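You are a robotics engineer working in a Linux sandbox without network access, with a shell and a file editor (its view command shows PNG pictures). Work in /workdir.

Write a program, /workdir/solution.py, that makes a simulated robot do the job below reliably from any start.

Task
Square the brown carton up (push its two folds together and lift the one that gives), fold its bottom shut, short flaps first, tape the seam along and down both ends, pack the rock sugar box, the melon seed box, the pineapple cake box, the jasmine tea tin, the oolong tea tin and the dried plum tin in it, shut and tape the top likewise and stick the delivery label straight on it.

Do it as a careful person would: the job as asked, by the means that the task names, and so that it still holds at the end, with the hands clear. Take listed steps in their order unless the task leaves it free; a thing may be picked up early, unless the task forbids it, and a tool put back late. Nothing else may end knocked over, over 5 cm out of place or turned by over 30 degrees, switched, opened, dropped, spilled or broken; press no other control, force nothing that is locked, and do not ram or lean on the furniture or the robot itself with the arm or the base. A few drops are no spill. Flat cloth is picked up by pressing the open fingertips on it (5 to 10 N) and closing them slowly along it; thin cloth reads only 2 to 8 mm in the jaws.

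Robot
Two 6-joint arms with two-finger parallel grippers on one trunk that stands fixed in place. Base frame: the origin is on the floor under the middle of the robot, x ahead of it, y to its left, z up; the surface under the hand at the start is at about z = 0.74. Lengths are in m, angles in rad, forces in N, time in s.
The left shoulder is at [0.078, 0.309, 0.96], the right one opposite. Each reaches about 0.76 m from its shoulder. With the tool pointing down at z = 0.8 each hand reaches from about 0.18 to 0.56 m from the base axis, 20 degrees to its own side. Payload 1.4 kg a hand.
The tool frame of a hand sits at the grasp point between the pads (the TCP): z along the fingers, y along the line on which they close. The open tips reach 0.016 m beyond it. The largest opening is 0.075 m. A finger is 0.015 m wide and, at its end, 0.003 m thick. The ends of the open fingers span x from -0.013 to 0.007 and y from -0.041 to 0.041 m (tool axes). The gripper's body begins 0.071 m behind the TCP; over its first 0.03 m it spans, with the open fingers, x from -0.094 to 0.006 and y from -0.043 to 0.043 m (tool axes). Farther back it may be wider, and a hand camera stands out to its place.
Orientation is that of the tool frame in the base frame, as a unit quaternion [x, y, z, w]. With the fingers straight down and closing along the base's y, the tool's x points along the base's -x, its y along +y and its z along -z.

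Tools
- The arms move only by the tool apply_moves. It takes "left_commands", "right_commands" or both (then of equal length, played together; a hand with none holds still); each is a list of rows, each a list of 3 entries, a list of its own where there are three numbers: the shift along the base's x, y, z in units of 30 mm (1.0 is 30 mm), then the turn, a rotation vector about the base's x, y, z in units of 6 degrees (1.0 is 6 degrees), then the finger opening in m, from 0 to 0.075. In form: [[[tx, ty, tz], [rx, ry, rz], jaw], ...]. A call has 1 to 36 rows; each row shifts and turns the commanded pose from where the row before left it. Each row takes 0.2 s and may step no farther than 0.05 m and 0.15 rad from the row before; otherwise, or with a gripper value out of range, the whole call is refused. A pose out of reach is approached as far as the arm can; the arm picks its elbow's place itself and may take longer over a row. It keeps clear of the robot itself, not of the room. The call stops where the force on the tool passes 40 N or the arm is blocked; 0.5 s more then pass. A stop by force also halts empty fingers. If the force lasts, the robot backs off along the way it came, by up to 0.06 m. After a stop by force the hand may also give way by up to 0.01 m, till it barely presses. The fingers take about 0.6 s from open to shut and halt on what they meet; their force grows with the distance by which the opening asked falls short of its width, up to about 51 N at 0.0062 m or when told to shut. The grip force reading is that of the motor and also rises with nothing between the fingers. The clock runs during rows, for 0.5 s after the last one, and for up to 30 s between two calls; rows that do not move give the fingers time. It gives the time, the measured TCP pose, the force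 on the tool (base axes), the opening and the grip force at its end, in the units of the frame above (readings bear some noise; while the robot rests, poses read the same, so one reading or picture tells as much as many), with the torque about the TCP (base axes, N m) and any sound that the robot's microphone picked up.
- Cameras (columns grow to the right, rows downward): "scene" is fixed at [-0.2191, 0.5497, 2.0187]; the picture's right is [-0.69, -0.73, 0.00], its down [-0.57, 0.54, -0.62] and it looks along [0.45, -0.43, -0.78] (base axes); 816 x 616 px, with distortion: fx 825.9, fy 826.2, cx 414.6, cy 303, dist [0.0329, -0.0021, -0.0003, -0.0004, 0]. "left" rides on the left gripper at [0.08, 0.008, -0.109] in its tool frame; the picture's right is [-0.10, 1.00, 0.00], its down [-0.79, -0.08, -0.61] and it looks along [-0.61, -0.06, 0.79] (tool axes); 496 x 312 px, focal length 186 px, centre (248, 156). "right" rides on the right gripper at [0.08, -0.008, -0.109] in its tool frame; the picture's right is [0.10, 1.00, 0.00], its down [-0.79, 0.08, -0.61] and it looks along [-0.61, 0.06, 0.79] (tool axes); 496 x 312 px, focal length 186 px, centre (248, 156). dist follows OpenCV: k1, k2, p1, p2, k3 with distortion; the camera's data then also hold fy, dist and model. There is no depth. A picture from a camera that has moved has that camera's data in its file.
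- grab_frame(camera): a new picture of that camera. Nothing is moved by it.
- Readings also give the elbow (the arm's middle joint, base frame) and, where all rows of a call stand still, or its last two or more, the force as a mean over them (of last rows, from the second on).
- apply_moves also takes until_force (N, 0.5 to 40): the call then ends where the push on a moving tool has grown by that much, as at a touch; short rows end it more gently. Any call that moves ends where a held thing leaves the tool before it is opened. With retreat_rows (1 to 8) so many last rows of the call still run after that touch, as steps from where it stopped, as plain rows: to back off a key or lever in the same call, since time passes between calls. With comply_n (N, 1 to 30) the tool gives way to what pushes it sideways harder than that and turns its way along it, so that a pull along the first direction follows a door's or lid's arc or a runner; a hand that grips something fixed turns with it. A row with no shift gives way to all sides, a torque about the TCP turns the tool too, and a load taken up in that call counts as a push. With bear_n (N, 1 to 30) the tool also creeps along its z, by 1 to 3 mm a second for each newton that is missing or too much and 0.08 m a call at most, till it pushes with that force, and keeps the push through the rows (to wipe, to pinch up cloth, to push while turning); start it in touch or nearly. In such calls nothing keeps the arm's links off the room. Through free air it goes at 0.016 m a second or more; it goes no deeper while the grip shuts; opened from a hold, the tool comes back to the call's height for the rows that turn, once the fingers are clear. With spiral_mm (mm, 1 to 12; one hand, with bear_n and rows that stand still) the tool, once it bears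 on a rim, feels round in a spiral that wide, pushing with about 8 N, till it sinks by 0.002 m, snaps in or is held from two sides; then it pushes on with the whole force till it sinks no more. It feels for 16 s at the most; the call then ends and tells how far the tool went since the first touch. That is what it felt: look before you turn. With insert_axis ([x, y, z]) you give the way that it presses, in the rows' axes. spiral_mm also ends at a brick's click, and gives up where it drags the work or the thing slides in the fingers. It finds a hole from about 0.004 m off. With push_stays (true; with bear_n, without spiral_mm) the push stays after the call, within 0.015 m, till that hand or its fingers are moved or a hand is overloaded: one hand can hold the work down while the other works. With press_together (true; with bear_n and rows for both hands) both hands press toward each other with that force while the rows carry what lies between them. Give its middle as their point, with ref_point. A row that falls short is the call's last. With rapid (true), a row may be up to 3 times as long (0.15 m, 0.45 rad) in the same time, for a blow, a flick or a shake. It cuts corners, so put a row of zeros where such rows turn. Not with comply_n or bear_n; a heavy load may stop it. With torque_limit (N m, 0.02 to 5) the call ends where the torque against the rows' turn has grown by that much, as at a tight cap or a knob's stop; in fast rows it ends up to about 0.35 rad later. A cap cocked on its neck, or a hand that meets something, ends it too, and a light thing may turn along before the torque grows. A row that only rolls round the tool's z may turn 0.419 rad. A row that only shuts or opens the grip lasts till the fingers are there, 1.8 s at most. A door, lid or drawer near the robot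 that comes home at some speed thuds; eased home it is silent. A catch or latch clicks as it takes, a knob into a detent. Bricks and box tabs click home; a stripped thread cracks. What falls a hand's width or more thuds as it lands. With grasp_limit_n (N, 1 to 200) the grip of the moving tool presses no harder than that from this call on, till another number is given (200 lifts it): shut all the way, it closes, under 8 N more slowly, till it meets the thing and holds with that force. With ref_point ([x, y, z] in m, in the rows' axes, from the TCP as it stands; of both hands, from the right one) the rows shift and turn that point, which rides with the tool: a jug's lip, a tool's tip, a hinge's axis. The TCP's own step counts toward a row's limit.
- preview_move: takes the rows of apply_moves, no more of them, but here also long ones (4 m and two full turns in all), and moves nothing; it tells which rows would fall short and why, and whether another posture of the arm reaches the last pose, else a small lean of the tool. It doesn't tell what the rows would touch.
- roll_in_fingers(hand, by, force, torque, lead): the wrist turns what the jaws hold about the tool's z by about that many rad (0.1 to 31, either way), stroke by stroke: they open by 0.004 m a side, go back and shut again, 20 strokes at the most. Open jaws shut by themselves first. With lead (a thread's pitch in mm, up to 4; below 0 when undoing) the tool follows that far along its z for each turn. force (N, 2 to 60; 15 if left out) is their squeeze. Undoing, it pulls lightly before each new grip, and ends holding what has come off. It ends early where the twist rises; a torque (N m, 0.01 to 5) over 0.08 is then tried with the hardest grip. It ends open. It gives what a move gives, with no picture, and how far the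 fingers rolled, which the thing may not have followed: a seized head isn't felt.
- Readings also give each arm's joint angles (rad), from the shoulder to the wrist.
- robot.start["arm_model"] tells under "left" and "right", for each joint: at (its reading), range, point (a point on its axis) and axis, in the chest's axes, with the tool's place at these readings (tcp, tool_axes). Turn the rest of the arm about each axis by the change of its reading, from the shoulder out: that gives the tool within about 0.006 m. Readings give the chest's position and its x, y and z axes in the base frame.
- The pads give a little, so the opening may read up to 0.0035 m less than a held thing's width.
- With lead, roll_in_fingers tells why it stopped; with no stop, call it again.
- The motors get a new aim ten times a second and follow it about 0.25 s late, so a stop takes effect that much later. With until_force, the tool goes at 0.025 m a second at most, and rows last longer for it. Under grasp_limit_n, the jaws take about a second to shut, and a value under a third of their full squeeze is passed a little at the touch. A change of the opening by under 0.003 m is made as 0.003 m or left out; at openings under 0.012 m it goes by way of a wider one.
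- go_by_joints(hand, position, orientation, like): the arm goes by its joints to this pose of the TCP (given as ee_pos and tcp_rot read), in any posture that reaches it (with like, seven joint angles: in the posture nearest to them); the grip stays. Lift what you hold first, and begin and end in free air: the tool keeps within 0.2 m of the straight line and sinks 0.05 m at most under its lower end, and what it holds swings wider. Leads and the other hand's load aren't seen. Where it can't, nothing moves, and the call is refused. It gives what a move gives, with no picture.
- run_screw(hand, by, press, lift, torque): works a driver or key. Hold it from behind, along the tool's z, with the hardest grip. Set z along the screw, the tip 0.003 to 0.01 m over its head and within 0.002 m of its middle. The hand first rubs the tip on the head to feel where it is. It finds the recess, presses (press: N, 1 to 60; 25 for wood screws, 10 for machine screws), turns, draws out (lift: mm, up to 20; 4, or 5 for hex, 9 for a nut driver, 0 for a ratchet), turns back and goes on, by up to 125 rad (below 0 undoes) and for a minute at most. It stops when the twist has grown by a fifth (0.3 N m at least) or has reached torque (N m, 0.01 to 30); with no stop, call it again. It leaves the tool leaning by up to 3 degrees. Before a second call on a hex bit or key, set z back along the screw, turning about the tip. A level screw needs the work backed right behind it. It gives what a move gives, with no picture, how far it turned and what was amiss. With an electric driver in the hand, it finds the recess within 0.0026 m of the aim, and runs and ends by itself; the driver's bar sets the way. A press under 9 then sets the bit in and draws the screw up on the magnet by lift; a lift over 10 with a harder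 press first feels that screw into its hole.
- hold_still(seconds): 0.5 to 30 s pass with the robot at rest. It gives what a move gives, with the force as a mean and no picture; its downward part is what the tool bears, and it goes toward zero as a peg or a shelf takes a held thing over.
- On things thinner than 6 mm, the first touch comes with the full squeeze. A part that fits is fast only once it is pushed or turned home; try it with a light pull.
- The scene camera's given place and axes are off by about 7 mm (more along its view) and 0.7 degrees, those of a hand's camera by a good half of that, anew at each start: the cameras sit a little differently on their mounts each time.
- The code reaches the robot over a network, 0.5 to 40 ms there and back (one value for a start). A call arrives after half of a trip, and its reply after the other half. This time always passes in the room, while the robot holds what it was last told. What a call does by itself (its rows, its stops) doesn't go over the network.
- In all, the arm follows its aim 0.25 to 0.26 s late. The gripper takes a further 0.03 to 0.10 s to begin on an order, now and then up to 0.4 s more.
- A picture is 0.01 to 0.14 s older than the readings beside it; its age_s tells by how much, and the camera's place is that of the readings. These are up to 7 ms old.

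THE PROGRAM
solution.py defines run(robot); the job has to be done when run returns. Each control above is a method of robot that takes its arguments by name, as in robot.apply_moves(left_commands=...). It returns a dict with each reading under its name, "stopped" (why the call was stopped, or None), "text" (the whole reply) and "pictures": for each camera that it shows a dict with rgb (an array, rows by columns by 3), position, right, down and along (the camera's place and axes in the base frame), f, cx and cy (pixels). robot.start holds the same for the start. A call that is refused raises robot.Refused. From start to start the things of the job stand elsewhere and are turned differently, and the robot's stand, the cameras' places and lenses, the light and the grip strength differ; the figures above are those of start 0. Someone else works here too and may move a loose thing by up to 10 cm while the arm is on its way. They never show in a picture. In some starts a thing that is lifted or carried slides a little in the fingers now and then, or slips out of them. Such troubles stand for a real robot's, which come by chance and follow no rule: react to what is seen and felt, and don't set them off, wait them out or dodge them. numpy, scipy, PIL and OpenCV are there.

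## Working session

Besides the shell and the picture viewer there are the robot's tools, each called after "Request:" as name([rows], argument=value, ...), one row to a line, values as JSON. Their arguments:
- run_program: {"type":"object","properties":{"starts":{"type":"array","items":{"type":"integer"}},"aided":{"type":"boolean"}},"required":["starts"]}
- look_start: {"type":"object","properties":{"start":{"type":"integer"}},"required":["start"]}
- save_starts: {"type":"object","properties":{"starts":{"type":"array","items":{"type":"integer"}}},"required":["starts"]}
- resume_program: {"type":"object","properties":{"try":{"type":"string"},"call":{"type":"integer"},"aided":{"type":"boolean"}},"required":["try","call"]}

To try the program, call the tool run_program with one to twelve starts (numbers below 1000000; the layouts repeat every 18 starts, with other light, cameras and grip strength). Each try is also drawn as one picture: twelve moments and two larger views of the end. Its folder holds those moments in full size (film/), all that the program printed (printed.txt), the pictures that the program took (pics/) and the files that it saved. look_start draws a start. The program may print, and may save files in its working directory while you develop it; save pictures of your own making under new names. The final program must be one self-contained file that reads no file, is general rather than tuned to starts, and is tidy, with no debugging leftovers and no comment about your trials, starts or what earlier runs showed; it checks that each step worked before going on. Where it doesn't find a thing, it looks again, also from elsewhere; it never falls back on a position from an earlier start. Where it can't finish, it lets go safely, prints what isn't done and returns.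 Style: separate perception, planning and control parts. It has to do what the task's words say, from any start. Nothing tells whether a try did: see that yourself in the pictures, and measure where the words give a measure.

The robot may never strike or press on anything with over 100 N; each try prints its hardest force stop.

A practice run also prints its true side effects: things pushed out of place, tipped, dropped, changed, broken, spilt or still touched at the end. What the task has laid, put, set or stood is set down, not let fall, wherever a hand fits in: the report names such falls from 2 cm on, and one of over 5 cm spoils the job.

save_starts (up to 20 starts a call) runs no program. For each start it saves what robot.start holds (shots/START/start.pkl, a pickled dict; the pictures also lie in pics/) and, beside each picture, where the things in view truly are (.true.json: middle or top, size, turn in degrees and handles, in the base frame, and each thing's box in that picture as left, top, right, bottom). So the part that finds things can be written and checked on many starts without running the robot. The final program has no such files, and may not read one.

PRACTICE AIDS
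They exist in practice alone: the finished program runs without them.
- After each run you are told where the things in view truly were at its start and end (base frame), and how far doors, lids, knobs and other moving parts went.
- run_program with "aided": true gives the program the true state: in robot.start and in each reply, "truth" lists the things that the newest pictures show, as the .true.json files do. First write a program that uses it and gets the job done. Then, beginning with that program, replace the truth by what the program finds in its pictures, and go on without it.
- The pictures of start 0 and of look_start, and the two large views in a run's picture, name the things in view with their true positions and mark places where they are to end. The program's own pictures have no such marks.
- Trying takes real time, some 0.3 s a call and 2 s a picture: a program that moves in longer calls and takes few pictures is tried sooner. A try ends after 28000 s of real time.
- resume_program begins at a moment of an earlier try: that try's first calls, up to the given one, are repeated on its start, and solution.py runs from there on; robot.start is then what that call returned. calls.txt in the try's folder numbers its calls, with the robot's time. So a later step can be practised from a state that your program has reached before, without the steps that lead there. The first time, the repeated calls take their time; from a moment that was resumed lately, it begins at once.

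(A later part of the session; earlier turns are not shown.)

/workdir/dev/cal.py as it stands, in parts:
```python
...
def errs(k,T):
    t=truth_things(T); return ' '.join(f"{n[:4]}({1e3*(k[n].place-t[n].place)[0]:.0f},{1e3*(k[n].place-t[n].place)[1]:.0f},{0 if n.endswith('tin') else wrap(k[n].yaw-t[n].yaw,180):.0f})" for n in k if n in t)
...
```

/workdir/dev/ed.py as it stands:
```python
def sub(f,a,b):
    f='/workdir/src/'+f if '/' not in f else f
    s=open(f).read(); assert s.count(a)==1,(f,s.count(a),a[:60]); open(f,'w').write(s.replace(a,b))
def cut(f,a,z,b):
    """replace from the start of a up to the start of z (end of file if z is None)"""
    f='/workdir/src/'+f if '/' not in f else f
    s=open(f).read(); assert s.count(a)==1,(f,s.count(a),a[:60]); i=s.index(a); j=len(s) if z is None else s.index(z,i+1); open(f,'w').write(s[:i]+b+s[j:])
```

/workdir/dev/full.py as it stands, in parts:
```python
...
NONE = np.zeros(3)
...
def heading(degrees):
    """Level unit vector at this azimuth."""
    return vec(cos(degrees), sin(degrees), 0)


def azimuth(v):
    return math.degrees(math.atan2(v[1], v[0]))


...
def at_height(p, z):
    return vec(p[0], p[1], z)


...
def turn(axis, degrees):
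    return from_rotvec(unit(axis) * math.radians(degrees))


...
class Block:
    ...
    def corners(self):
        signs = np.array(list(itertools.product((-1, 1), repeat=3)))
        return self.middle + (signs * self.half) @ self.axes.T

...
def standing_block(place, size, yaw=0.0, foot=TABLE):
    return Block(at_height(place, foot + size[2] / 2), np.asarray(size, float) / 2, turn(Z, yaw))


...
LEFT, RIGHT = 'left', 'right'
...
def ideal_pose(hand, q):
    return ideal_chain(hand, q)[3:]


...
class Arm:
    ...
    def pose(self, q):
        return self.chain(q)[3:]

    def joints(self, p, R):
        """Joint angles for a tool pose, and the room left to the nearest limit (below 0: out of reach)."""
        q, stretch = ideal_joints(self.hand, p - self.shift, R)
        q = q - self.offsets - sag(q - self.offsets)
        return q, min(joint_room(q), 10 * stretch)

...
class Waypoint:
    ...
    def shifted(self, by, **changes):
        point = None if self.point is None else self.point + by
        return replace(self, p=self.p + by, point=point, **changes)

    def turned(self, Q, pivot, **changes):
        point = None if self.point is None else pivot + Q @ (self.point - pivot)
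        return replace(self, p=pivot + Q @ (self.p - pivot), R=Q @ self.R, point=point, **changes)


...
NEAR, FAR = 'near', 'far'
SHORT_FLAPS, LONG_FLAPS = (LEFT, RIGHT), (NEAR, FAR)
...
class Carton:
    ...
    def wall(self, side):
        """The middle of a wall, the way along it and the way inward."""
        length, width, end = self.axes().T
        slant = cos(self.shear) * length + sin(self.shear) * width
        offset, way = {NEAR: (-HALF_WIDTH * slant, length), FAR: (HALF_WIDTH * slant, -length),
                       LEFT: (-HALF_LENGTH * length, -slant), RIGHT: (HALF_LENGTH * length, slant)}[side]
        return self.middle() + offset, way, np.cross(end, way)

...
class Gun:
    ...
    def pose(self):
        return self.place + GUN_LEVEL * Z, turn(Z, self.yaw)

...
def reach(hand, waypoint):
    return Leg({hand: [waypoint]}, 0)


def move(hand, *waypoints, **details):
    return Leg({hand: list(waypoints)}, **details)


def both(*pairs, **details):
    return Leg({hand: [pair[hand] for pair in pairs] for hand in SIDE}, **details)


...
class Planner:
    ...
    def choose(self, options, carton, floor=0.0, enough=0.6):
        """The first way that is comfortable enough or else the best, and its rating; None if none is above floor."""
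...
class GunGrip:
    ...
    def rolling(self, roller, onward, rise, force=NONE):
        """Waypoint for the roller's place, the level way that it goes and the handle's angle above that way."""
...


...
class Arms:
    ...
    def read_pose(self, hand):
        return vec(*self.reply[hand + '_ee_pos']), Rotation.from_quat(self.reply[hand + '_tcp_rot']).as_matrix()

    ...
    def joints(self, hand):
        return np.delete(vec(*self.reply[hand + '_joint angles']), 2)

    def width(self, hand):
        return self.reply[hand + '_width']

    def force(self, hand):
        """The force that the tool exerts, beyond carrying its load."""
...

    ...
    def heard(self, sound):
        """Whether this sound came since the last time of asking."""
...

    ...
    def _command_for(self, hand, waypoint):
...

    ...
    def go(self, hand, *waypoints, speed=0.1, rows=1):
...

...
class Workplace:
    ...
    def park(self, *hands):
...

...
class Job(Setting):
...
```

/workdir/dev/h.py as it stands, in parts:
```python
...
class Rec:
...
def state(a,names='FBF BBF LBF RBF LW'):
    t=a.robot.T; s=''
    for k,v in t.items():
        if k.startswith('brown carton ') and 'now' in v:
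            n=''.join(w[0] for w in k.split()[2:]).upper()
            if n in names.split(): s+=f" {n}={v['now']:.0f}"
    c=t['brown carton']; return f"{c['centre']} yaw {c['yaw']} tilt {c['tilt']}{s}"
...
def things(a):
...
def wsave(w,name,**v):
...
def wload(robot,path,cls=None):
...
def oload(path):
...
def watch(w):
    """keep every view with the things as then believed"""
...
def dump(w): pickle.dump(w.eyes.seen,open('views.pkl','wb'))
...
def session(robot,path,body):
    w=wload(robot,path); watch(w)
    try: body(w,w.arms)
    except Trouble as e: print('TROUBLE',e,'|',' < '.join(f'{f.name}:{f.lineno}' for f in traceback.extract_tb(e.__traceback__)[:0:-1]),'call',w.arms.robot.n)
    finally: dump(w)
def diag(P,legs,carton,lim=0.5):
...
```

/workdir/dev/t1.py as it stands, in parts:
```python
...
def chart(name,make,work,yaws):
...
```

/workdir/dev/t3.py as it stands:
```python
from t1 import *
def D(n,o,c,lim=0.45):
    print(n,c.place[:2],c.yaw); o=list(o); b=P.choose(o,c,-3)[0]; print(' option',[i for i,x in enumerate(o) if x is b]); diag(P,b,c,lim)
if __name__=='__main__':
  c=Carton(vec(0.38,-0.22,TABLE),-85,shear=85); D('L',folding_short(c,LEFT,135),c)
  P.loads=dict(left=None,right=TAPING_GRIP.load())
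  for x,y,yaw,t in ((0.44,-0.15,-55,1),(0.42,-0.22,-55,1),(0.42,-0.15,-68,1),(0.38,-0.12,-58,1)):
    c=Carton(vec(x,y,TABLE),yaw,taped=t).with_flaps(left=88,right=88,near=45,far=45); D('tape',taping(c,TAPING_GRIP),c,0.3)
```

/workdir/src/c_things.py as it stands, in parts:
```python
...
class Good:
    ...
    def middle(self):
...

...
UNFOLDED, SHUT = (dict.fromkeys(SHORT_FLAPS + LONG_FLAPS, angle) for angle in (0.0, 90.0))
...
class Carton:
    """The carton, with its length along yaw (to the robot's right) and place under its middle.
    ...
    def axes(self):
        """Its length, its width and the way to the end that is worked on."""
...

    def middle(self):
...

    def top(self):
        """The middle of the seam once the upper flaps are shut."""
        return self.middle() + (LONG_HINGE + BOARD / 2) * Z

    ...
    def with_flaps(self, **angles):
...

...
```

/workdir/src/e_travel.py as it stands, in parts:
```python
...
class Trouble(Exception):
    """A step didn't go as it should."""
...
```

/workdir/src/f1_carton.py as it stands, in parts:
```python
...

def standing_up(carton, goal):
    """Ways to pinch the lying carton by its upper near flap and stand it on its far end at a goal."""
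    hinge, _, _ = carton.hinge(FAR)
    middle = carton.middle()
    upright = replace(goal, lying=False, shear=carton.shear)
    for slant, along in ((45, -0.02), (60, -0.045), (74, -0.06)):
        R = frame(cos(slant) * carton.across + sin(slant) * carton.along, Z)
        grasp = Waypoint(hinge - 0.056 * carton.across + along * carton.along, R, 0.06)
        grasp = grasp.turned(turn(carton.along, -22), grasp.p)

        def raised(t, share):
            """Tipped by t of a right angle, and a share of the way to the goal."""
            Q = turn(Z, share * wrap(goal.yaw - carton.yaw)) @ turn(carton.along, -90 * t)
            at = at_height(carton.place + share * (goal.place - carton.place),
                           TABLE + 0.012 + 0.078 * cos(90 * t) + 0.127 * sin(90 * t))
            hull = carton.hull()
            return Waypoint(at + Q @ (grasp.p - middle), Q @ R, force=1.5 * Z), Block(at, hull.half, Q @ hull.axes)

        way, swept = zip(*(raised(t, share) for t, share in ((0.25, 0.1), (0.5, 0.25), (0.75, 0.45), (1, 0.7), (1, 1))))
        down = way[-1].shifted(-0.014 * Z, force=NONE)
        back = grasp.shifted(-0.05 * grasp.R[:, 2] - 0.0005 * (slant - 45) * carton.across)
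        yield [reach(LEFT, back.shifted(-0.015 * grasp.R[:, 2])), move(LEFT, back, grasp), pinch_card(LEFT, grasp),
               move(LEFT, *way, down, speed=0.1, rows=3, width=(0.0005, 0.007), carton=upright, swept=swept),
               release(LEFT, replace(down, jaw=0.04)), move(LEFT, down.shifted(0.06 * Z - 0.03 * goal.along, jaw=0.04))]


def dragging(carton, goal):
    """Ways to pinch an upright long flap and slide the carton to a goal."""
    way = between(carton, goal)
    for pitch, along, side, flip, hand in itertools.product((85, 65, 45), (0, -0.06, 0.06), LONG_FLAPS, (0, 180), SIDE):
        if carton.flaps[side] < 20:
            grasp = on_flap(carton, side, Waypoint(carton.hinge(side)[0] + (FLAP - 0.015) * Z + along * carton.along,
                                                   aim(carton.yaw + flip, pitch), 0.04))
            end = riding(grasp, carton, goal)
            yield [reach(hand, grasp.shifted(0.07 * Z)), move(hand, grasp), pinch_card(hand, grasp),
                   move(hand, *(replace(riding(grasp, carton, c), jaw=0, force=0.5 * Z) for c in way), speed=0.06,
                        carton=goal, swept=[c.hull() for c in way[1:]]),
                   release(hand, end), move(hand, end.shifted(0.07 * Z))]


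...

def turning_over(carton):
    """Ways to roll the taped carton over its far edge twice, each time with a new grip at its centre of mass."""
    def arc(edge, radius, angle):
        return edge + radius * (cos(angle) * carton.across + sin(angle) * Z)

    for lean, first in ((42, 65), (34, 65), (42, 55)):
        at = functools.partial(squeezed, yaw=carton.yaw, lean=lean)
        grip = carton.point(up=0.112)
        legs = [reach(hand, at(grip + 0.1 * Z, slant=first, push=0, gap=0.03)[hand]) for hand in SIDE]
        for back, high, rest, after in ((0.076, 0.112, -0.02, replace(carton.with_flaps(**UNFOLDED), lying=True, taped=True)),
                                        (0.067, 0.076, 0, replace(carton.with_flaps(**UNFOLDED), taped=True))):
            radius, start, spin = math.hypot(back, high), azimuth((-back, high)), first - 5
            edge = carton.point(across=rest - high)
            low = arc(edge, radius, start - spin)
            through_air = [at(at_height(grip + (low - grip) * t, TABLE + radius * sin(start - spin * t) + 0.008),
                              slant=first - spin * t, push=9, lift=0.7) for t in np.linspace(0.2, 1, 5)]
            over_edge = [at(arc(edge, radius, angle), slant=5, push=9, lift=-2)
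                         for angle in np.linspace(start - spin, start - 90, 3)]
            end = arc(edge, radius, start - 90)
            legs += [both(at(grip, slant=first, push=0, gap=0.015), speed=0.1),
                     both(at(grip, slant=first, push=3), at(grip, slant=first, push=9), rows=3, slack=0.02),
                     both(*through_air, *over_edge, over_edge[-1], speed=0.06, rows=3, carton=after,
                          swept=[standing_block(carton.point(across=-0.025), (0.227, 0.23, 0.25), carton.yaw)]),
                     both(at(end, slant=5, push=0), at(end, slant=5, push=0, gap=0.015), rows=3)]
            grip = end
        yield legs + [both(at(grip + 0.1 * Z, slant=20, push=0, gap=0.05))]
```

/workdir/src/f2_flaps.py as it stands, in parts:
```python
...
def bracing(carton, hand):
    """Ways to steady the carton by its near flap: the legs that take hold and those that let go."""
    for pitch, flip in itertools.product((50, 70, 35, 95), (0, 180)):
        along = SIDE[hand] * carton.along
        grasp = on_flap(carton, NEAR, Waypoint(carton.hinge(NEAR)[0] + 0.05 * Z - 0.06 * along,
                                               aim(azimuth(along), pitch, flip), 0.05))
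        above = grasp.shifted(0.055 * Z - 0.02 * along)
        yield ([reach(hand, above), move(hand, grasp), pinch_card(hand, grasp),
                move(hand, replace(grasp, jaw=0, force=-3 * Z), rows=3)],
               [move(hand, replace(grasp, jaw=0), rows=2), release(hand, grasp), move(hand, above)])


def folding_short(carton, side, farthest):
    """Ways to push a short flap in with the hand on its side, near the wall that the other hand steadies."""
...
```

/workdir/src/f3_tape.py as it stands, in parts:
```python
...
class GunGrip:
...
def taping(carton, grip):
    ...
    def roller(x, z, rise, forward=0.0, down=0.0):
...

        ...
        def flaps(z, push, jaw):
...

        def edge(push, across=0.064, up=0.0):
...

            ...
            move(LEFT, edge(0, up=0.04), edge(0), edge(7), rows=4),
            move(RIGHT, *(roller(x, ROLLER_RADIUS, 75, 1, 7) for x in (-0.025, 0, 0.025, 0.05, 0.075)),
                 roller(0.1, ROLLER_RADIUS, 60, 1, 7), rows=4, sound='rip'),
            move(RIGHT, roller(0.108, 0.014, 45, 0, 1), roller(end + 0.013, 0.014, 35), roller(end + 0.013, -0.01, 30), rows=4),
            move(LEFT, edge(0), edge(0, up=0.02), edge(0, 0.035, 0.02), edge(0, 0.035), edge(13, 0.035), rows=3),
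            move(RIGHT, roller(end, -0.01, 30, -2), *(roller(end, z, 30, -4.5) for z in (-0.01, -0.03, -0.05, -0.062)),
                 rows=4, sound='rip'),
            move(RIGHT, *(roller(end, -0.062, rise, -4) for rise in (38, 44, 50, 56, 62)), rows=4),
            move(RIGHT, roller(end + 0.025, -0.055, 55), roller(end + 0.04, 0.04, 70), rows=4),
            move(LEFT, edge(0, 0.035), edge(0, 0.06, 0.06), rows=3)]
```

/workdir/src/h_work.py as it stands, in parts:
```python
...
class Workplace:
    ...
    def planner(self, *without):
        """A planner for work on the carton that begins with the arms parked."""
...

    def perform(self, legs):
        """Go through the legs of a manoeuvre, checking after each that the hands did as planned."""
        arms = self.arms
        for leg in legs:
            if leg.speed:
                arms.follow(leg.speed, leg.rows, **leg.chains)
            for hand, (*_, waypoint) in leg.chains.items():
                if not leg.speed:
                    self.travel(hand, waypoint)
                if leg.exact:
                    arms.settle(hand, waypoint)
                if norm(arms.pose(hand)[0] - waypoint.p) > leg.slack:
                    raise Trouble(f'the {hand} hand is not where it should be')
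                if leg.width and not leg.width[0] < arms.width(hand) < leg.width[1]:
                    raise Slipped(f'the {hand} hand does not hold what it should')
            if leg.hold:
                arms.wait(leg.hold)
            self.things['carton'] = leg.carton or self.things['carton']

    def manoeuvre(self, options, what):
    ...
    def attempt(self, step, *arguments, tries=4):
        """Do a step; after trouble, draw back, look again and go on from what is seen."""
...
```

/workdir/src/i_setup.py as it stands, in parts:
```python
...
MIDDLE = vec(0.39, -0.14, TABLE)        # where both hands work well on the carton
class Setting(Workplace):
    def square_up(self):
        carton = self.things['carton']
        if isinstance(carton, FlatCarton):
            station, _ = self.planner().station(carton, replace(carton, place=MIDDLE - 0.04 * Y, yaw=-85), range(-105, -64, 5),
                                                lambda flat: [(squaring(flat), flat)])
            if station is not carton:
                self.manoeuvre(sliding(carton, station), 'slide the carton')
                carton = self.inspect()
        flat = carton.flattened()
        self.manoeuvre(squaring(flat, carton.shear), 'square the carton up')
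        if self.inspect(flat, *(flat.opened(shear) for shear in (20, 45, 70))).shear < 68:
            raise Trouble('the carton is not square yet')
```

```bash
cd /workdir/dev; python3 - <<'E'
from ed import *
sub('f2_flaps.py',"above = grasp.shifted(0.055 * Z - 0.02 * along)","above = grasp.turned(turn(carton.along, 12), grasp.p).shifted(0.052 * Z - 0.02 * along)")
cut('f3_tape.py','''            move(RIGHT, roller(end + 0.025, -0.055, 55)''',None,'''            move(RIGHT, roller(end + 0.025, -0.055, 52), rows=4),
            move(LEFT, edge(0, 0.035), edge(0, 0.06, 0.04), rows=3)]


''')
sub('f1_carton.py',"((45, -0.02), (60, -0.045), (74, -0.06))","((45, -0.02), (60, -0.045), (74, -0.06), (88, -0.075))")
sub('h_work.py','''            if leg.hold:
''','''            if leg.sound and not arms.heard(leg.sound):
                raise Trouble('the tape does not come off the roll')
            if leg.hold:
''')
sub('i_setup.py','''            raise Trouble('the carton is not square yet')

''','''            raise Trouble('the carton is not square yet')

    def short_flap_station(self, carton):
        return self.planner().station(carton, replace(carton, place=MIDDLE + 0.04 * Y, yaw=-88), range(-105, -59, 5),
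                                      lambda c: [(folding_short(c, side, 135), c) for side in SHORT_FLAPS])[0]

    def stand_up(self):
        carton = self.things['carton']
        if carton.lying:
            station = self.short_flap_station(replace(carton, lying=False, place=NONE))
            goals = [station] + [replace(station, place=place, yaw=yaw) for yaw in (-75, -60)
                                 for place in (station.place, carton.place, (station.place + carton.place) / 2)]
            self.manoeuvre((way for goal in goals for way in standing_up(carton, goal)), 'stand the carton up')
            if self.inspect(carton).lying:
                raise Trouble('the carton does not stand yet')

''')
E
cat > drv.py <<'E'
"""drive the job's steps with checkpoints"""
from h import *
from cal import errs
def tstate(w):
    t=w.arms.robot.T; c=t.get('brown carton')
    if not c: return ''
    g=lambda n:t.get('brown carton '+n,{}).get('now',-1)
    return f"{np.round(np.array(c['centre'])*1e3).astype(int)} y{c['yaw']:.0f} t{c['tilt']} sh{g('left wall'):.0f} "+' '.join(e[0].upper()+''.join(f" {g(s+' '+e+' flap'):.0f}" for s in('left','right','front','back')) for e in('bottom','top'))
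def belief(c):
    return f"{np.round(c.wall(NEAR)[0]*1e3).astype(int) if isinstance(c,Carton) else np.round((c.place-0.075*heading(c.yaw))*1e3).astype(int)} y{c.yaw:.0f} sh{c.shear:.0f} "+(' '.join(f'{v:.0f}' for v in c.flaps.values()) if isinstance(c,Carton) else '')
def instrument(w,verbose):
    perform,inspect=w.perform,w.inspect
    def p(legs):
        for i,leg in enumerate(legs):
            try: perform([leg])
            except Trouble: print('   at leg',i,'of',len(legs),tstate(w),*[((w.arms.pose(h)[0]-c[-1].p)*1e3).round() for h,c in leg.chains.items()],*[w.arms.width(h) for h in leg.chains]); raise
            if verbose and leg.speed and (verbose>1 or leg.carton or leg.sound): print('  ',i,tstate(w),*[f"{h[0]} e{((w.arms.pose(h)[0]-c[-1].p)*1e3).round().astype(int)} F{w.arms.force(h).round().astype(int)}" for h,c in leg.chains.items()])
    def ins(*a,**k):
        c=inspect(*a,**k)
        if verbose: print('   saw',belief(c),'| true',tstate(w))
        return c
    w.perform,w.inspect=p,ins
def save(w,name):
    keep={k:w.__dict__.pop(k) for k in ('perform','inspect')}
    import io,contextlib
    with contextlib.redirect_stdout(io.StringIO()): wsave(w,name)
    w.__dict__.update(keep)
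def drive(robot,steps,start=None,verbose=1,tries=1):
    w=wload(robot,start) if start else Job(Rec(robot)); watch(w); instrument(w,verbose)
    try:
        for step in steps:
            t0=time.process_time(); name=step if isinstance(step,str) else step.__name__
            if isinstance(step,str): n,*a=step.split(); w.attempt(getattr(w,n),*a,tries=tries)
            else: step(w,w.arms)
            name=name.replace(' ','_'); save(w,name)
            print(name,'call',w.arms.robot.n,f'cpu {time.process_time()-t0:.0f}',errs(w.things,w.arms.robot.T) if name=='survey' else tstate(w))
    except Trouble as e: print('TROUBLE',e,'|',' < '.join(f'{f.name}:{f.lineno}' for f in traceback.extract_tb(e.__traceback__)[:0:-1] if 'full' in f.filename),'call',w.arms.robot.n); save(w,'trouble')
    finally: dump(w)
E
cat > go.sh <<'E'
#!/bin/bash
# go.sh "python args of drive"  -> writes solution.py
cd /workdir; python3 dev/build.py
cat > solution.py <<F
import sys; sys.path.insert(0,'/workdir/dev')
from drv import *
$2
def run(robot): drive(robot,$1)
F
python3 -c "import solution"
E
chmod +x go.sh; ./go.sh "['survey','square_up','stand_up'],verbose=2"
```

```text
(no output)
```

Request:
run_program(starts=[0], aided=true)

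```text
start 0: the program ran to its end; ended at 174 s after 63 calls; force stops 0; side effects: none; picture: runs/064_start0/film.png
truly, at the start (base frame, m): brown carton middle [0.411, -0.158, 0.742], turned -86.0 degrees; rock sugar box middle [0.603, 0.145, 0.758], turned 8.0 degrees; brown carton inside top [0.366, -0.162, 0.818], turned -86.0 degrees; melon seed box middle [0.45, 0.15, 0.759], turned 157.0 degrees; pineapple cake box middle [0.66, -0.007, 0.755], turned -118.0 degrees; jasmine tea tin middle [0.34, 0.171, 0.76], turned -101.0 degrees; oolong tea tin middle [0.47, 0.046, 0.76], turned 104.0 degrees; dried plum tin middle [0.544, 0.015, 0.757], turned -81.0 degrees; delivery label middle [0.629, -0.14, 0.815], turned -90.0 degrees; brown carton front bottom flap middle [0.322, -0.165, 0.742], turned to 0.0 degrees (shut 90.0, open 0.0); brown carton left bottom flap middle [0.324, -0.13, 0.748], turned to 0.0 degrees (shut 90.0, open 0.0); brown carton back bottom flap middle [0.333, -0.314, 0.751], turned to 0.0 degrees (shut 90.0, open 0.0); brown carton left wall middle [0.408, -0.123, 0.748], turned to 2.0 degrees (shut 90.0, open 0.0); brown carton back wall middle [0.422, -0.308, 0.751], turned to 178.0 degrees (shut 90.0, open 0.0); brown carton front top flap middle [0.5, -0.152, 0.742], turned to 0.0 degrees (shut 90.0, open 0.0); brown carton left top flap middle [0.493, -0.117, 0.748], turned to 0.0 degrees (shut 90.0, open 0.0)
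truly, at the end (base frame, m): brown carton middle [0.391, -0.144, 0.742], turned -87.0 degrees; rock sugar box middle [0.603, 0.145, 0.758], turned 8.0 degrees; brown carton inside top [0.346, -0.146, 0.818], turned -87.0 degrees; melon seed box middle [0.45, 0.15, 0.759], turned 157.0 degrees; pineapple cake box middle [0.66, -0.007, 0.755], turned -118.0 degrees; jasmine tea tin middle [0.34, 0.171, 0.76], turned -101.0 degrees; oolong tea tin middle [0.47, 0.046, 0.76], turned 104.0 degrees; dried plum tin middle [0.544, 0.015, 0.757], turned -81.0 degrees; delivery label middle [0.629, -0.14, 0.815], turned -90.0 degrees; brown carton right bottom flap middle [0.311, -0.256, 0.819], turned to -0.0 degrees (shut 90.0, open 0.0); brown carton back bottom flap middle [0.302, -0.141, 0.895], turned to 0.0 degrees (shut 90.0, open 0.0); brown carton right wall middle [0.396, -0.252, 0.819], turned to 92.5 degrees (shut 90.0, open 0.0); brown carton back wall middle [0.39, -0.137, 0.895], turned to 87.5 degrees (shut 90.0, open 0.0); brown carton right top flap middle [0.481, -0.248, 0.819], turned to -0.0 degrees (shut 90.0, open 0.0); brown carton back top flap middle [0.479, -0.133, 0.895], turned to 0.0 degrees (shut 90.0, open 0.0); red tape gun middle [0.433, -0.603, 0.769], turned 5.0 degrees
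truly, parts that move: brown carton front bottom flap turns from 90 (shut) to 0 (open) degrees: 0 at the start, 0 to 0.2 on the way, 0.2 at the end; brown carton left bottom flap turns from 90 (shut) to 0 (open) degrees: 0 at the start, 0 to 0 on the way, -0 at the end; brown carton back bottom flap turns from 90 (shut) to 0 (open) degrees: 0 at the start, 0 to 0 on the way, 0 at the end; brown carton left wall turns from 90 (shut) to 0 (open) degrees: 2 at the start, 2 to 135 on the way, 92.5 at the end; brown carton back wall turns from 90 (shut) to 0 (open) degrees: 178 at the start, 45 to 178 on the way, 87.5 at the end; brown carton front top flap turns from 90 (shut) to 0 (open) degrees: 0 at the start, 0 to 0.1 on the way, 0.1 at the end; brown carton left top flap turns from 90 (shut) to 0 (open) degrees: 0 at the start, 0 to 0 on the way, 0 at the end; brown carton back top flap turns from 90 (shut) to 0 (open) degrees: 0 at the start, 0 to 0 on the way, 0 at the end
survey call 33 cpu 16 cart(-3,-3,0) feed(-4,-0,0) rock(-4,0,0) melo(-4,0,-0) pine(-4,0,0) oolo(-3,-0,0) drie(-3,-0,0) gun(1,0,0) jasm(-4,0,0)
   2 [ 411 -158  742] y-86 t0 sh2 B 0 -0 0 0 T 0 -0 0 0 l e[1 0 4] F[0 0 0] r e[ 0 -2  3] F[2 1 1]
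   3 [ 411 -158  742] y-86 t0 sh2 B 0 -0 0 0 T 0 -0 0 0 l e[-4  5 -2] F[ 3 -3 -4] r e[-4 -2 -1] F[ 0  0 -4]
   4 [ 395 -151  742] y-85 t0 sh2 B 0 -0 0 0 T 0 -0 0 0 l e[ 1  2 -2] F[-3  1 -5] r e[ 1 -4 -1] F[-1  2 -5]
   5 [ 395 -151  742] y-85 t0 sh2 B 0 -0 0 0 T 0 -0 0 0 l e[ 0  2 -5] F[0 0 0] r e[-1 -3 -3] F[0 0 1]
   saw [ 392 -153  740] y-84 sh0  | true [ 395 -151  742] y-85 t0 sh2 B 0 -0 0 0 T 0 -0 0 0
   2 [ 395 -151  742] y-85 t0 sh2 B 0 -0 0 0 T 0 -0 0 0 l e[1 0 1] F[ 0  0 -1] r e[ 0 -1  0] F[0 0 0]
   3 [ 396 -143  742] y-86 t0 sh2 B 0 -0 0 0 T 0 -0 0 0 l e[-3  0  0] F[ 1 -2 -4] r e[-6  9 -3] F[0 1 0]
   4 [ 395 -145  743] y-87 t1 sh98 B 0 -0 0 0 T 0 -0 0 0 l e[-3  1 -1] F[ 1 -2 -4] r e[ -9  -7 -12] F[-2  2 -7]
   5 [ 393 -143  742] y-87 t0 sh98 B 0 -0 0 0 T 0 -0 0 0 l e[ 2 -1  5] F[0 1 0]
   6 [ 393 -143  742] y-87 t0 sh99 B 0 -0 0 0 T 0 -0 0 0 l e[ 0  2 -4] F[ 0 -1 -7]
   7 [ 391 -145  742] y-87 t0 sh133 B 0 -0 0 0 T 0 -0 0 0 l e[ -9  13 -29] F[ 0 -1 -2] r e[-6  5 -8] F[1 1 0]
   8 [ 390 -143  742] y-87 t0 sh135 B -0 -0 0 0 T 0 -0 0 0 l e[ -3 -10   4] F[ 0  2 -6] r e[-2 12 -7] F[0 0 0]
   9 [ 391 -144  742] y-87 t0 sh92 B -0 -0 0 0 T 0 -0 0 0 l e[ 1  1 -5] F[0 1 1]
   saw [ 388 -146  742] y-87 sh93 -1 -0 -4 1 | true [ 391 -144  742] y-87 t0 sh92 B -0 -0 0 0 T 0 -0 0 0
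square_up call 63 cpu 2 [ 391 -144  742] y-87 t0 sh92 B -0 -0 0 0 T 0 -0 0 0
TROUBLE no way to stand the carton up | manoeuvre:2134 < stand_up:2271 < attempt:2198 call 63
```

```bash
cd /workdir/dev
cat > t4.py <<'E'
from t3 import *
import t3
w=oload('064_start0/square_up'); P=t3.P=planner(w); c=w.things['carton']
st=w.short_flap_station(replace(c,lying=False,place=NONE)); print(st.place,st.yaw)
for i,o in enumerate(standing_up(c,st)): print(i); diag(P,o,c,0.3)
E
python3 t4.py
```

```text
[ 0.39  -0.105  0.74 ] -95
0
 leg 0 leftc -0.48 #0 block 49 [0.   0.   0.45] ball 19/44
 leg 1 leftc -0.68 #0 block 37 [0.   0.   0.45] ball 19/44
 leg 2 leftc -0.15 #0 block 37 [0.   0.   0.45] ball 22/44
 leg 3 leftq -0.08 #4 q [ 36.  62.  13.  76.  53. -53.] aim [ 36.  62.  13.  76.  52. -53.]
 leg 4 leftq 0.13 #0 q [ 36.  56.  28.  67.  53. -53.] aim [ 36.  56.  28.  67.  53. -53.]
 leg 5 leftq -0.52 #0 q [ 33.  57.  13.  83.  51. -56.] aim [ 33.  57.  13.  83.  51. -56.]
1
 leg 0 leftc -0.80 #0 block 49 [0.   0.   0.45] ball 19/44
 leg 1 leftc -0.64 #0 block 37 [0.   0.   0.45] ball 19/44
 leg 2 leftc -0.16 #0 block 37 [0.   0.   0.45] ball 22/44
2
 leg 0 leftq -0.76 #0 q [  63.   27.  170. -101.   80.  -73.] aim [  63.   27.  170. -101.   80.  -73.]
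 leg 0 leftc -0.75 #0 block 49 [0.   0.   0.45] ball 21/44
 leg 1 leftq -0.60 #0 q [ 63.  28. 166. -98.  81. -73.] aim [ 63.  28. 166. -98.  81. -73.]
 leg 1 leftc -0.83 #0 block 37 [0.   0.   0.45] ball 21/44
 leg 2 leftq -0.08 #0 q [ 62.  31. 153. -89.  80. -73.] aim [ 62.  31. 153. -89.  80. -73.]
 leg 2 leftc -0.51 #0 block 37 [0.   0.   0.45] ball 38/44
3
 leg 0 leftq -1.88 #0 q [  47.   42.  169. -120.   51.  -72.] aim [  47.   42.  169. -120.   51.  -72.]
 leg 0 leftc -1.51 #0 block 49 [0.   0.   0.45] ball 38/44
 leg 1 leftq -1.66 #0 q [  49.   40.  167. -116.   54.  -72.] aim [  49.   40.  167. -116.   54.  -72.]
 leg 1 leftc -1.52 #0 block 37 [0.   0.   0.45] ball 38/44
 leg 2 leftq -0.85 #0 q [  52.   38.  155. -103.   56.  -72.] aim [  52.   38.  155. -103.   56.  -72.]
 leg 2 leftc -0.94 #0 block 37 [0.   0.   0.45] ball 38/44
 leg 5 leftq 0.19 #0 q [ 18.  28.  98. -29.  13. -12.] aim [ 18.  28.  98. -29.  13. -12.]
```

```bash
cd /workdir/dev; python3 - <<'E'
from ed import *
cut('f1_carton.py','def standing_up(','def dragging(','')
cut('f1_carton.py','def turning_over(',None,'''def rolling(carton):
    """Ways to take the carton between the fingertips at its centre of mass and roll it over its far edge.

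    The hands turn it through most of the way in the air; the table takes it round the rest.
    """
    grip, hull = carton.balance(), carton.hull()
    high, back = grip[2] - TABLE, ((hull.corners() - grip) @ carton.across).max()
    radius, start = math.hypot(back, high), azimuth((-back, high))
    after = replace(carton, lying=False) if carton.lying else replace(carton, lying=True, taped=True, flaps=UNFOLDED)
    bear = 2 if after.taped else 1      # the open flaps take less
    for drift, lean, first in itertools.product((0, -0.02, -0.04), (42, 33), (65, 55)):
        at = functools.partial(squeezed, yaw=carton.yaw, lean=lean)
        spin, edge = first - 5, at_height(grip, TABLE) + (drift - high) * carton.across
        arc = [edge + radius * (cos(angle) * carton.across + sin(angle) * Z)
               for angle in np.linspace(start - spin, start - 90, 3)]
        after = replace(after, place=at_height(after.place + arc[-1] - after.balance(), TABLE))
        through_air = [at(at_height(grip + (arc[0] - grip) * t, TABLE + radius * sin(start - spin * t) + 0.008),
                          slant=first - spin * t, push=9, lift=0.7) for t in np.linspace(0.2, 1, 5)]
        over_edge = [at(point, slant=5, push=9, lift=-bear) for point in arc + arc[-1:]]
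        upper = standing_block(grip + drift / 2 * carton.across, (0.23, 2 * radius, 0.2), carton.yaw, TABLE + 0.09)
        yield [*(reach(hand, at(grip + 0.07 * Z, slant=first - 15, push=0, gap=0.035)[hand]) for hand in SIDE),
               both(at(grip, slant=first, push=0, gap=0.012), exact=True),
               both(at(grip, slant=first, push=3), at(grip, slant=first, push=9), rows=3, slack=0.02),
               both(*through_air, *over_edge, speed=0.06, rows=3, carton=after, swept=(upper, after.hull())),
               both(at(arc[-1], slant=5, push=0), at(arc[-1], slant=5, push=0, gap=0.015), rows=3),
               both(at(arc[-1] + 0.07 * Z, slant=25, push=0, gap=0.04))]


''')
sub('c_things.py','''    def top(self):''','''    def is_shut(self):
        return min(self.flaps.values()) > 80

    def balance(self):
        """The centre of mass of the empty carton."""
        return self.middle() + 0.014 * (self.taped - self.is_shut()) * self.axes()[:, 2]

    def top(self):''')
cut('i_setup.py','''            station = self.short_flap_station(replace''',None,'''            self.manoeuvre(rolling(carton), 'stand the carton up')
            if self.inspect(carton).lying:
                raise Trouble('the carton does not stand yet')

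    def draw_to(self, station):
        if station is not self.things['carton']:
            self.manoeuvre(dragging(self.things['carton'], station), 'move the carton')
            self.inspect()

    def fold_short_flaps(self):
        self.draw_to(self.short_flap_station(self.things['carton']))
        for side in (RIGHT, LEFT):
            self.manoeuvre(folding_short(self.things['carton'], side, 135), f'fold the {side} flap')
            self.inspect()


''')
E
./go.sh "['stand_up','fold_short_flaps'],'064_start0/square_up',verbose=1"; cat > t2.py <<'E'
from t1 import *
Ys=(-105,-90,-75,-60)
chart('standing',lambda p,y:Carton(p,y,True),lambda c:(rolling(c),c),Ys)
chart('turn',lambda p,y:Carton(p,y).with_flaps(**SHUT),lambda c:(rolling(c),c),Ys)
E
python3 t2.py
```

```text
standing
0.54 ........... | 9999971.... | ........... | ...........
0.50 798641..... | 99999996... | 89752...... | ...........
0.46 99999982... | 999999974.. | 9999740.... | ...........
0.42 975557787.. | 9999999740. | 5799962.... | 0320.......
0.38 0.....0233. | 8888999730. | ..000000... | ...........
0.34 ........12. | 111..22310. | ........... | ...........
0.30 ........... | ........... | ........... | ...........
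yaws (-105, -90, -75, -60) y 0.04..-0.36 16
turn
0.54 00......... | 99999960... | .00........ | ...........
0.50 999974..... | 999999981.. | 9999740.... | ...........
0.46 99999995... | 9999999962. | 9999963.... | 1321.......
0.42 9865689971. | 9999999963. | 68999841... | 46641......
0.38 54...245652 | 99999999630 | .4565552... | ...........
0.34 ........274 | 34346765530 | ........... | ...........
0.30 ........... | ........... | ........... | ...........
yaws (-105, -90, -75, -60) y 0.04..-0.36 18
```

Request:
resume_program(try="064_start0", call=63, aided=true)

```text
start 0: the program crashed; ended at 174 s after 0 calls; force stops 0; side effects: none; picture: runs/065_start0/film.png
truly, at the start (base frame, m): brown carton middle [0.411, -0.158, 0.742], turned -86.0 degrees; rock sugar box middle [0.603, 0.145, 0.758], turned 8.0 degrees; brown carton inside top [0.366, -0.162, 0.818], turned -86.0 degrees; melon seed box middle [0.45, 0.15, 0.759], turned 157.0 degrees; pineapple cake box middle [0.66, -0.007, 0.755], turned -118.0 degrees; jasmine tea tin middle [0.34, 0.171, 0.76], turned -101.0 degrees; oolong tea tin middle [0.47, 0.046, 0.76], turned 104.0 degrees; dried plum tin middle [0.544, 0.015, 0.757], turned -81.0 degrees; delivery label middle [0.629, -0.14, 0.815], turned -90.0 degrees; brown carton front bottom flap middle [0.322, -0.165, 0.742], turned to 0.0 degrees (shut 90.0, open 0.0); brown carton left bottom flap middle [0.324, -0.13, 0.748], turned to 0.0 degrees (shut 90.0, open 0.0); brown carton back bottom flap middle [0.333, -0.314, 0.751], turned to 0.0 degrees (shut 90.0, open 0.0); brown carton left wall middle [0.408, -0.123, 0.748], turned to 2.0 degrees (shut 90.0, open 0.0); brown carton back wall middle [0.422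, -0.308, 0.751], turned to 178.0 degrees (shut 90.0, open 0.0); brown carton front top flap middle [0.5, -0.152, 0.742], turned to 0.0 degrees (shut 90.0, open 0.0); brown carton left top flap middle [0.493, -0.117, 0.748], turned to 0.0 degrees (shut 90.0, open 0.0)
truly, at the end (base frame, m): brown carton middle [0.391, -0.144, 0.742], turned -87.0 degrees; rock sugar box middle [0.603, 0.145, 0.758], turned 8.0 degrees; melon seed box middle [0.45, 0.15, 0.759], turned 157.0 degrees; pineapple cake box middle [0.66, -0.007, 0.755], turned -118.0 degrees; jasmine tea tin middle [0.34, 0.171, 0.76], turned -101.0 degrees; oolong tea tin middle [0.47, 0.046, 0.76], turned 104.0 degrees; dried plum tin middle [0.544, 0.015, 0.757], turned -81.0 degrees; delivery label middle [0.629, -0.14, 0.815], turned -90.0 degrees; brown carton right bottom flap middle [0.311, -0.256, 0.819], turned to -0.0 degrees (shut 90.0, open 0.0); brown carton back bottom flap middle [0.302, -0.141, 0.895], turned to 0.0 degrees (shut 90.0, open 0.0); brown carton right wall middle [0.396, -0.252, 0.819], turned to 92.5 degrees (shut 90.0, open 0.0); brown carton back wall middle [0.39, -0.137, 0.895], turned to 87.5 degrees (shut 90.0, open 0.0); brown carton right top flap middle [0.481, -0.248, 0.819], turned to -0.0 degrees (shut 90.0, open 0.0); brown carton back top flap middle [0.479, -0.133, 0.895], turned to 0.0 degrees (shut 90.0, open 0.0); red tape gun middle [0.433, -0.603, 0.769], turned 5.0 degrees
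truly, parts that move: brown carton front bottom flap turns from 90 (shut) to 0 (open) degrees: 0 at the start, 0 to 0.2 on the way, 0.2 at the end; brown carton left bottom flap turns from 90 (shut) to 0 (open) degrees: 0 at the start, 0 to 0 on the way, -0 at the end; brown carton back bottom flap turns from 90 (shut) to 0 (open) degrees: 0 at the start, 0 to 0 on the way, 0 at the end; brown carton left wall turns from 90 (shut) to 0 (open) degrees: 2 at the start, 2 to 135 on the way, 92.5 at the end; brown carton back wall turns from 90 (shut) to 0 (open) degrees: 178 at the start, 45 to 178 on the way, 87.5 at the end; brown carton front top flap turns from 90 (shut) to 0 (open) degrees: 0 at the start, 0 to 0.1 on the way, 0.1 at the end; brown carton left top flap turns from 90 (shut) to 0 (open) degrees: 0 at the start, 0 to 0 on the way, 0 at the end; brown carton back top flap turns from 90 (shut) to 0 (open) degrees: 0 at the start, 0 to 0 on the way, 0 at the end
Traceback (most recent call last):
  File "solution.py", line 4, in run
    def run(robot): drive(robot,['stand_up','fold_short_flaps'],'064_start0/square_up',verbose=1)
                    ~~~~~^^^^^^^^^^^^^^^^^^^^^^^^^^^^^^^^^^^^^^^^^^^^^^^^^^^^^^^^^^^^^^^^^^^^^^^^
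  File "/workdir/dev/drv.py", line 33, in drive
    if isinstance(step,str): n,*a=step.split(); w.attempt(getattr(w,n),*a,tries=tries)
                                                ~~~~~~~~~^^^^^^^^^^^^^^^^^^^^^^^^^^^^^
  File "/workdir/dev/full.py", line 2179, in attempt
    return step(*arguments)
  File "/workdir/dev/full.py", line 2249, in stand_up
    self.manoeuvre(rolling(carton), 'stand the carton up')
    ~~~~~~~~~~~~~~^^^^^^^^^^^^^^^^^^^^^^^^^^^^^^^^^^^^^^^^
  File "/workdir/dev/full.py", line 2113, in manoeuvre
    legs, _ = self.planner().choose(options, self.things['carton'])
              ~~~~~~~~~~~~~~~~~~~~~^^^^^^^^^^^^^^^^^^^^^^^^^^^^^^^^
  File "/workdir/dev/full.py", line 1375, in choose
    for legs in options:
                ^^^^^^^
  File "/workdir/dev/full.py", line 1533, in rolling
    grip, hull = carton.balance(), carton.hull()
                 ~~~~~~~~~~~~~~^^
  File "/workdir/dev/full.py", line 442, in balance
    return self.middle() + 0.014 * (self.taped - self.is_shut()) * self.axes()[:, 2]
                                    ~~~~~~~~~~~^~~~~~~~~~~~~~~~
TypeError: numpy boolean subtract, the `-` operator, is not supported, use the bitwise_xor, the `^` operator, or the logical_xor function instead.
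```

```bash
cd /workdir/dev; python3 - <<'E'
from ed import *
sub('c_things.py','return min(self.flaps.values()) > 80','return bool(min(self.flaps.values()) > 80)')
E
cat > dry.py <<'E'
"""run steps offline with perfect arms and eyes"""
from drv import *
def dry(w,log=None):
    a=w.arms; w.ratings=[]
    def put(h,q,jaw):
        p,M=ideal_pose(h,q); a.reply.update({h+'_ee_pos':p,h+'_tcp_rot':Rotation.from_matrix(M).as_quat(),h+'_joint angles':np.insert(q,2,0),h+'_width':jaw}); a.command[h]=(p,M,jaw)
    def follow(speed=0,rows=0,**chains):
        for h,c in chains.items():
            for x in c: a._command_for(h,x)
            put(h,a.arm[h].joints(c[-1].p,c[-1].R)[0],c[-1].jaw)
    a.follow=follow; a.by_joints=lambda h,qs,jaw:put(h,qs[-1],jaw); a.settle=a.wait=lambda *x:None; a.heard=lambda s:True
    perform=w.perform
    w.perform=lambda legs:perform([replace(l,width=None) for l in legs])
    def inspect(*g,**k): w.park(); return w.things['carton']
    w.inspect=inspect; w.locate=lambda n,*x,**k:w.things[n]; w.refresh=lambda:None
    m=w.manoeuvre
    def man(options,what):
        options=list(options); c=w.things['carton']; r=w.planner().choose(options,c)[1]; w.ratings.append(f'{what}@{c.place[0]:.2f},{c.place[1]:.2f},{c.yaw:.0f}={r:.1f}'); m(options,what)
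    w.manoeuvre=man
    return w
def play(path,steps):
    w=dry(oload(path)); t0=time.process_time()
    try:
        for s in steps: n,*x=s.split(); getattr(w,n)(*x)
    except Trouble as e: w.ratings.append(f'TROUBLE {e} in {s}')
    print(path,'; '.join(w.ratings),f'cpu {time.process_time()-t0:.0f}'); return w
if __name__=='__main__': play(sys.argv[1],sys.argv[2:])
E
./go.sh "['stand_up','fold_short_flaps'],'064_start0/square_up',verbose=1"; python3 dry.py 064_start0/square_up stand_up fold_short_flaps
```

```text
064_start0/square_up stand the carton up@0.39,-0.14,-87=0.8; fold the right flap@0.39,-0.14,-87=0.9; fold the left flap@0.39,-0.15,-87=1.0 cpu 1
```

Request:
resume_program(try="064_start0", call=63, aided=true)

```text
start 0: the program ran to its end; ended at 326 s after 61 calls; force stops 0; side effects: none; picture: runs/066_start0/film.png
truly, at the start (base frame, m): brown carton middle [0.411, -0.158, 0.742], turned -86.0 degrees; rock sugar box middle [0.603, 0.145, 0.758], turned 8.0 degrees; brown carton inside top [0.366, -0.162, 0.818], turned -86.0 degrees; melon seed box middle [0.45, 0.15, 0.759], turned 157.0 degrees; pineapple cake box middle [0.66, -0.007, 0.755], turned -118.0 degrees; jasmine tea tin middle [0.34, 0.171, 0.76], turned -101.0 degrees; oolong tea tin middle [0.47, 0.046, 0.76], turned 104.0 degrees; dried plum tin middle [0.544, 0.015, 0.757], turned -81.0 degrees; delivery label middle [0.629, -0.14, 0.815], turned -90.0 degrees; brown carton front bottom flap middle [0.322, -0.165, 0.742], turned to 0.0 degrees (shut 90.0, open 0.0); brown carton left bottom flap middle [0.324, -0.13, 0.748], turned to 0.0 degrees (shut 90.0, open 0.0); brown carton back bottom flap middle [0.333, -0.314, 0.751], turned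 to 0.0 degrees (shut 90.0, open 0.0); brown carton left wall middle [0.408, -0.123, 0.748], turned to 2.0 degrees (shut 90.0, open 0.0); brown carton back wall middle [0.422, -0.308, 0.751], turned to 178.0 degrees (shut 90.0, open 0.0); brown carton front top flap middle [0.5, -0.152, 0.742], turned to 0.0 degrees (shut 90.0, open 0.0); brown carton left top flap middle [0.493, -0.117, 0.748], turned to 0.0 degrees (shut 90.0, open 0.0)
truly, at the end (base frame, m): brown carton middle [0.292, -0.08, 0.866], turned -85.0 degrees; rock sugar box middle [0.603, 0.145, 0.758], turned 8.0 degrees; brown carton inside top [0.368, -0.073, 0.911], turned -85.0 degrees; melon seed box middle [0.45, 0.15, 0.759], turned 157.0 degrees; pineapple cake box middle [0.66, -0.007, 0.755], turned -118.0 degrees; jasmine tea tin middle [0.34, 0.171, 0.76], turned -101.0 degrees; oolong tea tin middle [0.47, 0.046, 0.76], turned 104.0 degrees; dried plum tin middle [0.544, 0.015, 0.757], turned -81.0 degrees; delivery label middle [0.629, -0.14, 0.815], turned -90.0 degrees; brown carton right bottom flap middle [0.377, -0.149, 0.918], turned to 82.8 degrees (shut 90.0, open 0.0); brown carton right wall middle [0.379, -0.187, 0.866], turned to 87.9 degrees (shut 90.0, open 0.0); brown carton front bottom flap middle [0.291, -0.08, 0.955], turned to -1.5 degrees (shut 90.0, open 0.0); brown carton back bottom flap middle [0.445, -0.071, 0.955], turned to -0.6 degrees (shut 90.0, open 0.0); brown carton right top flap middle [0.379, -0.187, 0.782], turned to -0.0 degrees (shut 90.0, open 0.0); red tape gun middle [0.433, -0.603, 0.769], turned 5.0 degrees
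truly, parts that move: brown carton front bottom flap turns from 90 (shut) to 0 (open) degrees: 0 at the start, -2.3 to 0.2 on the way, -1.5 at the end; brown carton left bottom flap turns from 90 (shut) to 0 (open) degrees: 0 at the start, 0 to 148.3 on the way, 88.9 at the end; brown carton back bottom flap turns from 90 (shut) to 0 (open) degrees: 0 at the start, -0.6 to 0 on the way, -0.6 at the end; brown carton left wall turns from 90 (shut) to 0 (open) degrees: 2 at the start, 2 to 92.5 on the way, 87.9 at the end; brown carton back wall turns from 90 (shut) to 0 (open) degrees: 178 at the start, 87.5 to 178 on the way, 92.1 at the end; brown carton front top flap turns from 90 (shut) to 0 (open) degrees: 0 at the start, -1.3 to 0.6 on the way, -1 at the end; brown carton left top flap turns from 90 (shut) to 0 (open) degrees: 0 at the start, 0 to 0 on the way, 0 at the end; brown carton right bottom flap turns from 90 (shut) to 0 (open) degrees: -0 at the start, -0 to 138.6 on the way, 82.8 at the end
   4 [ 301 -134  866] y-63 t90 sh58 B -0 -0 0 0 T 0 -0 0 0 l e[ -1 -18  10] F[ 1 -3  0] r e[-6 18  7] F[1 3 0]
   saw [ 298 -150  866] y-65 sh67 -3 -1 1 -1 | true [ 300 -147  866] y-65 t90 sh66 B -0 -0 0 0 T 0 -0 1 0
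stand_up call 77 cpu 2 [ 300 -147  866] y-65 t90 sh66 B -0 -0 0 0 T 0 -0 1 0
   3 [289 -81 868] y-85 t90 sh75 B -0 -0 -1 0 T 0 -0 1 0 l e[ 2 -5 -2] F[-1  0  0]
   saw [285 -81 866] y-84 sh75 -2 -0 -1 -2 | true [288 -81 866] y-85 t90 sh75 B -0 -0 -1 0 T 0 -0 1 0
   6 [291 -80 866] y-84 t90 sh86 B -0 139 -2 -1 T 0 -0 -1 0 r e[-10 -12  -4] F[ 0 -2 -2]
   7 [290 -81 866] y-84 t90 sh87 B -0 83 -2 -1 T 0 -0 -1 0 r e[ 0  0 -2] F[0 1 1]
   saw [287 -83 866] y-84 sh88 -2 80 -1 -3 | true [290 -81 866] y-84 t90 sh87 B -0 83 -1 -1 T 0 -0 -1 0
   6 [292 -80 866] y-85 t90 sh88 B 148 83 -2 -1 T 0 -0 -1 0 l e[-8 15 -9] F[ 0  2 -2]
   7 [292 -80 866] y-85 t90 sh88 B 89 83 -2 -1 T 0 -0 -1 0 l e[ 2 -3 -3] F[0 1 0]
   saw [289 -81 866] y-84 sh88 86 80 -1 -3 | true [292 -80 866] y-85 t90 sh88 B 89 83 -2 -1 T 0 -0 -1 0
fold_short_flaps call 124 cpu 2 [292 -80 866] y-85 t90 sh88 B 89 83 -2 -1 T 0 -0 -1 0
```

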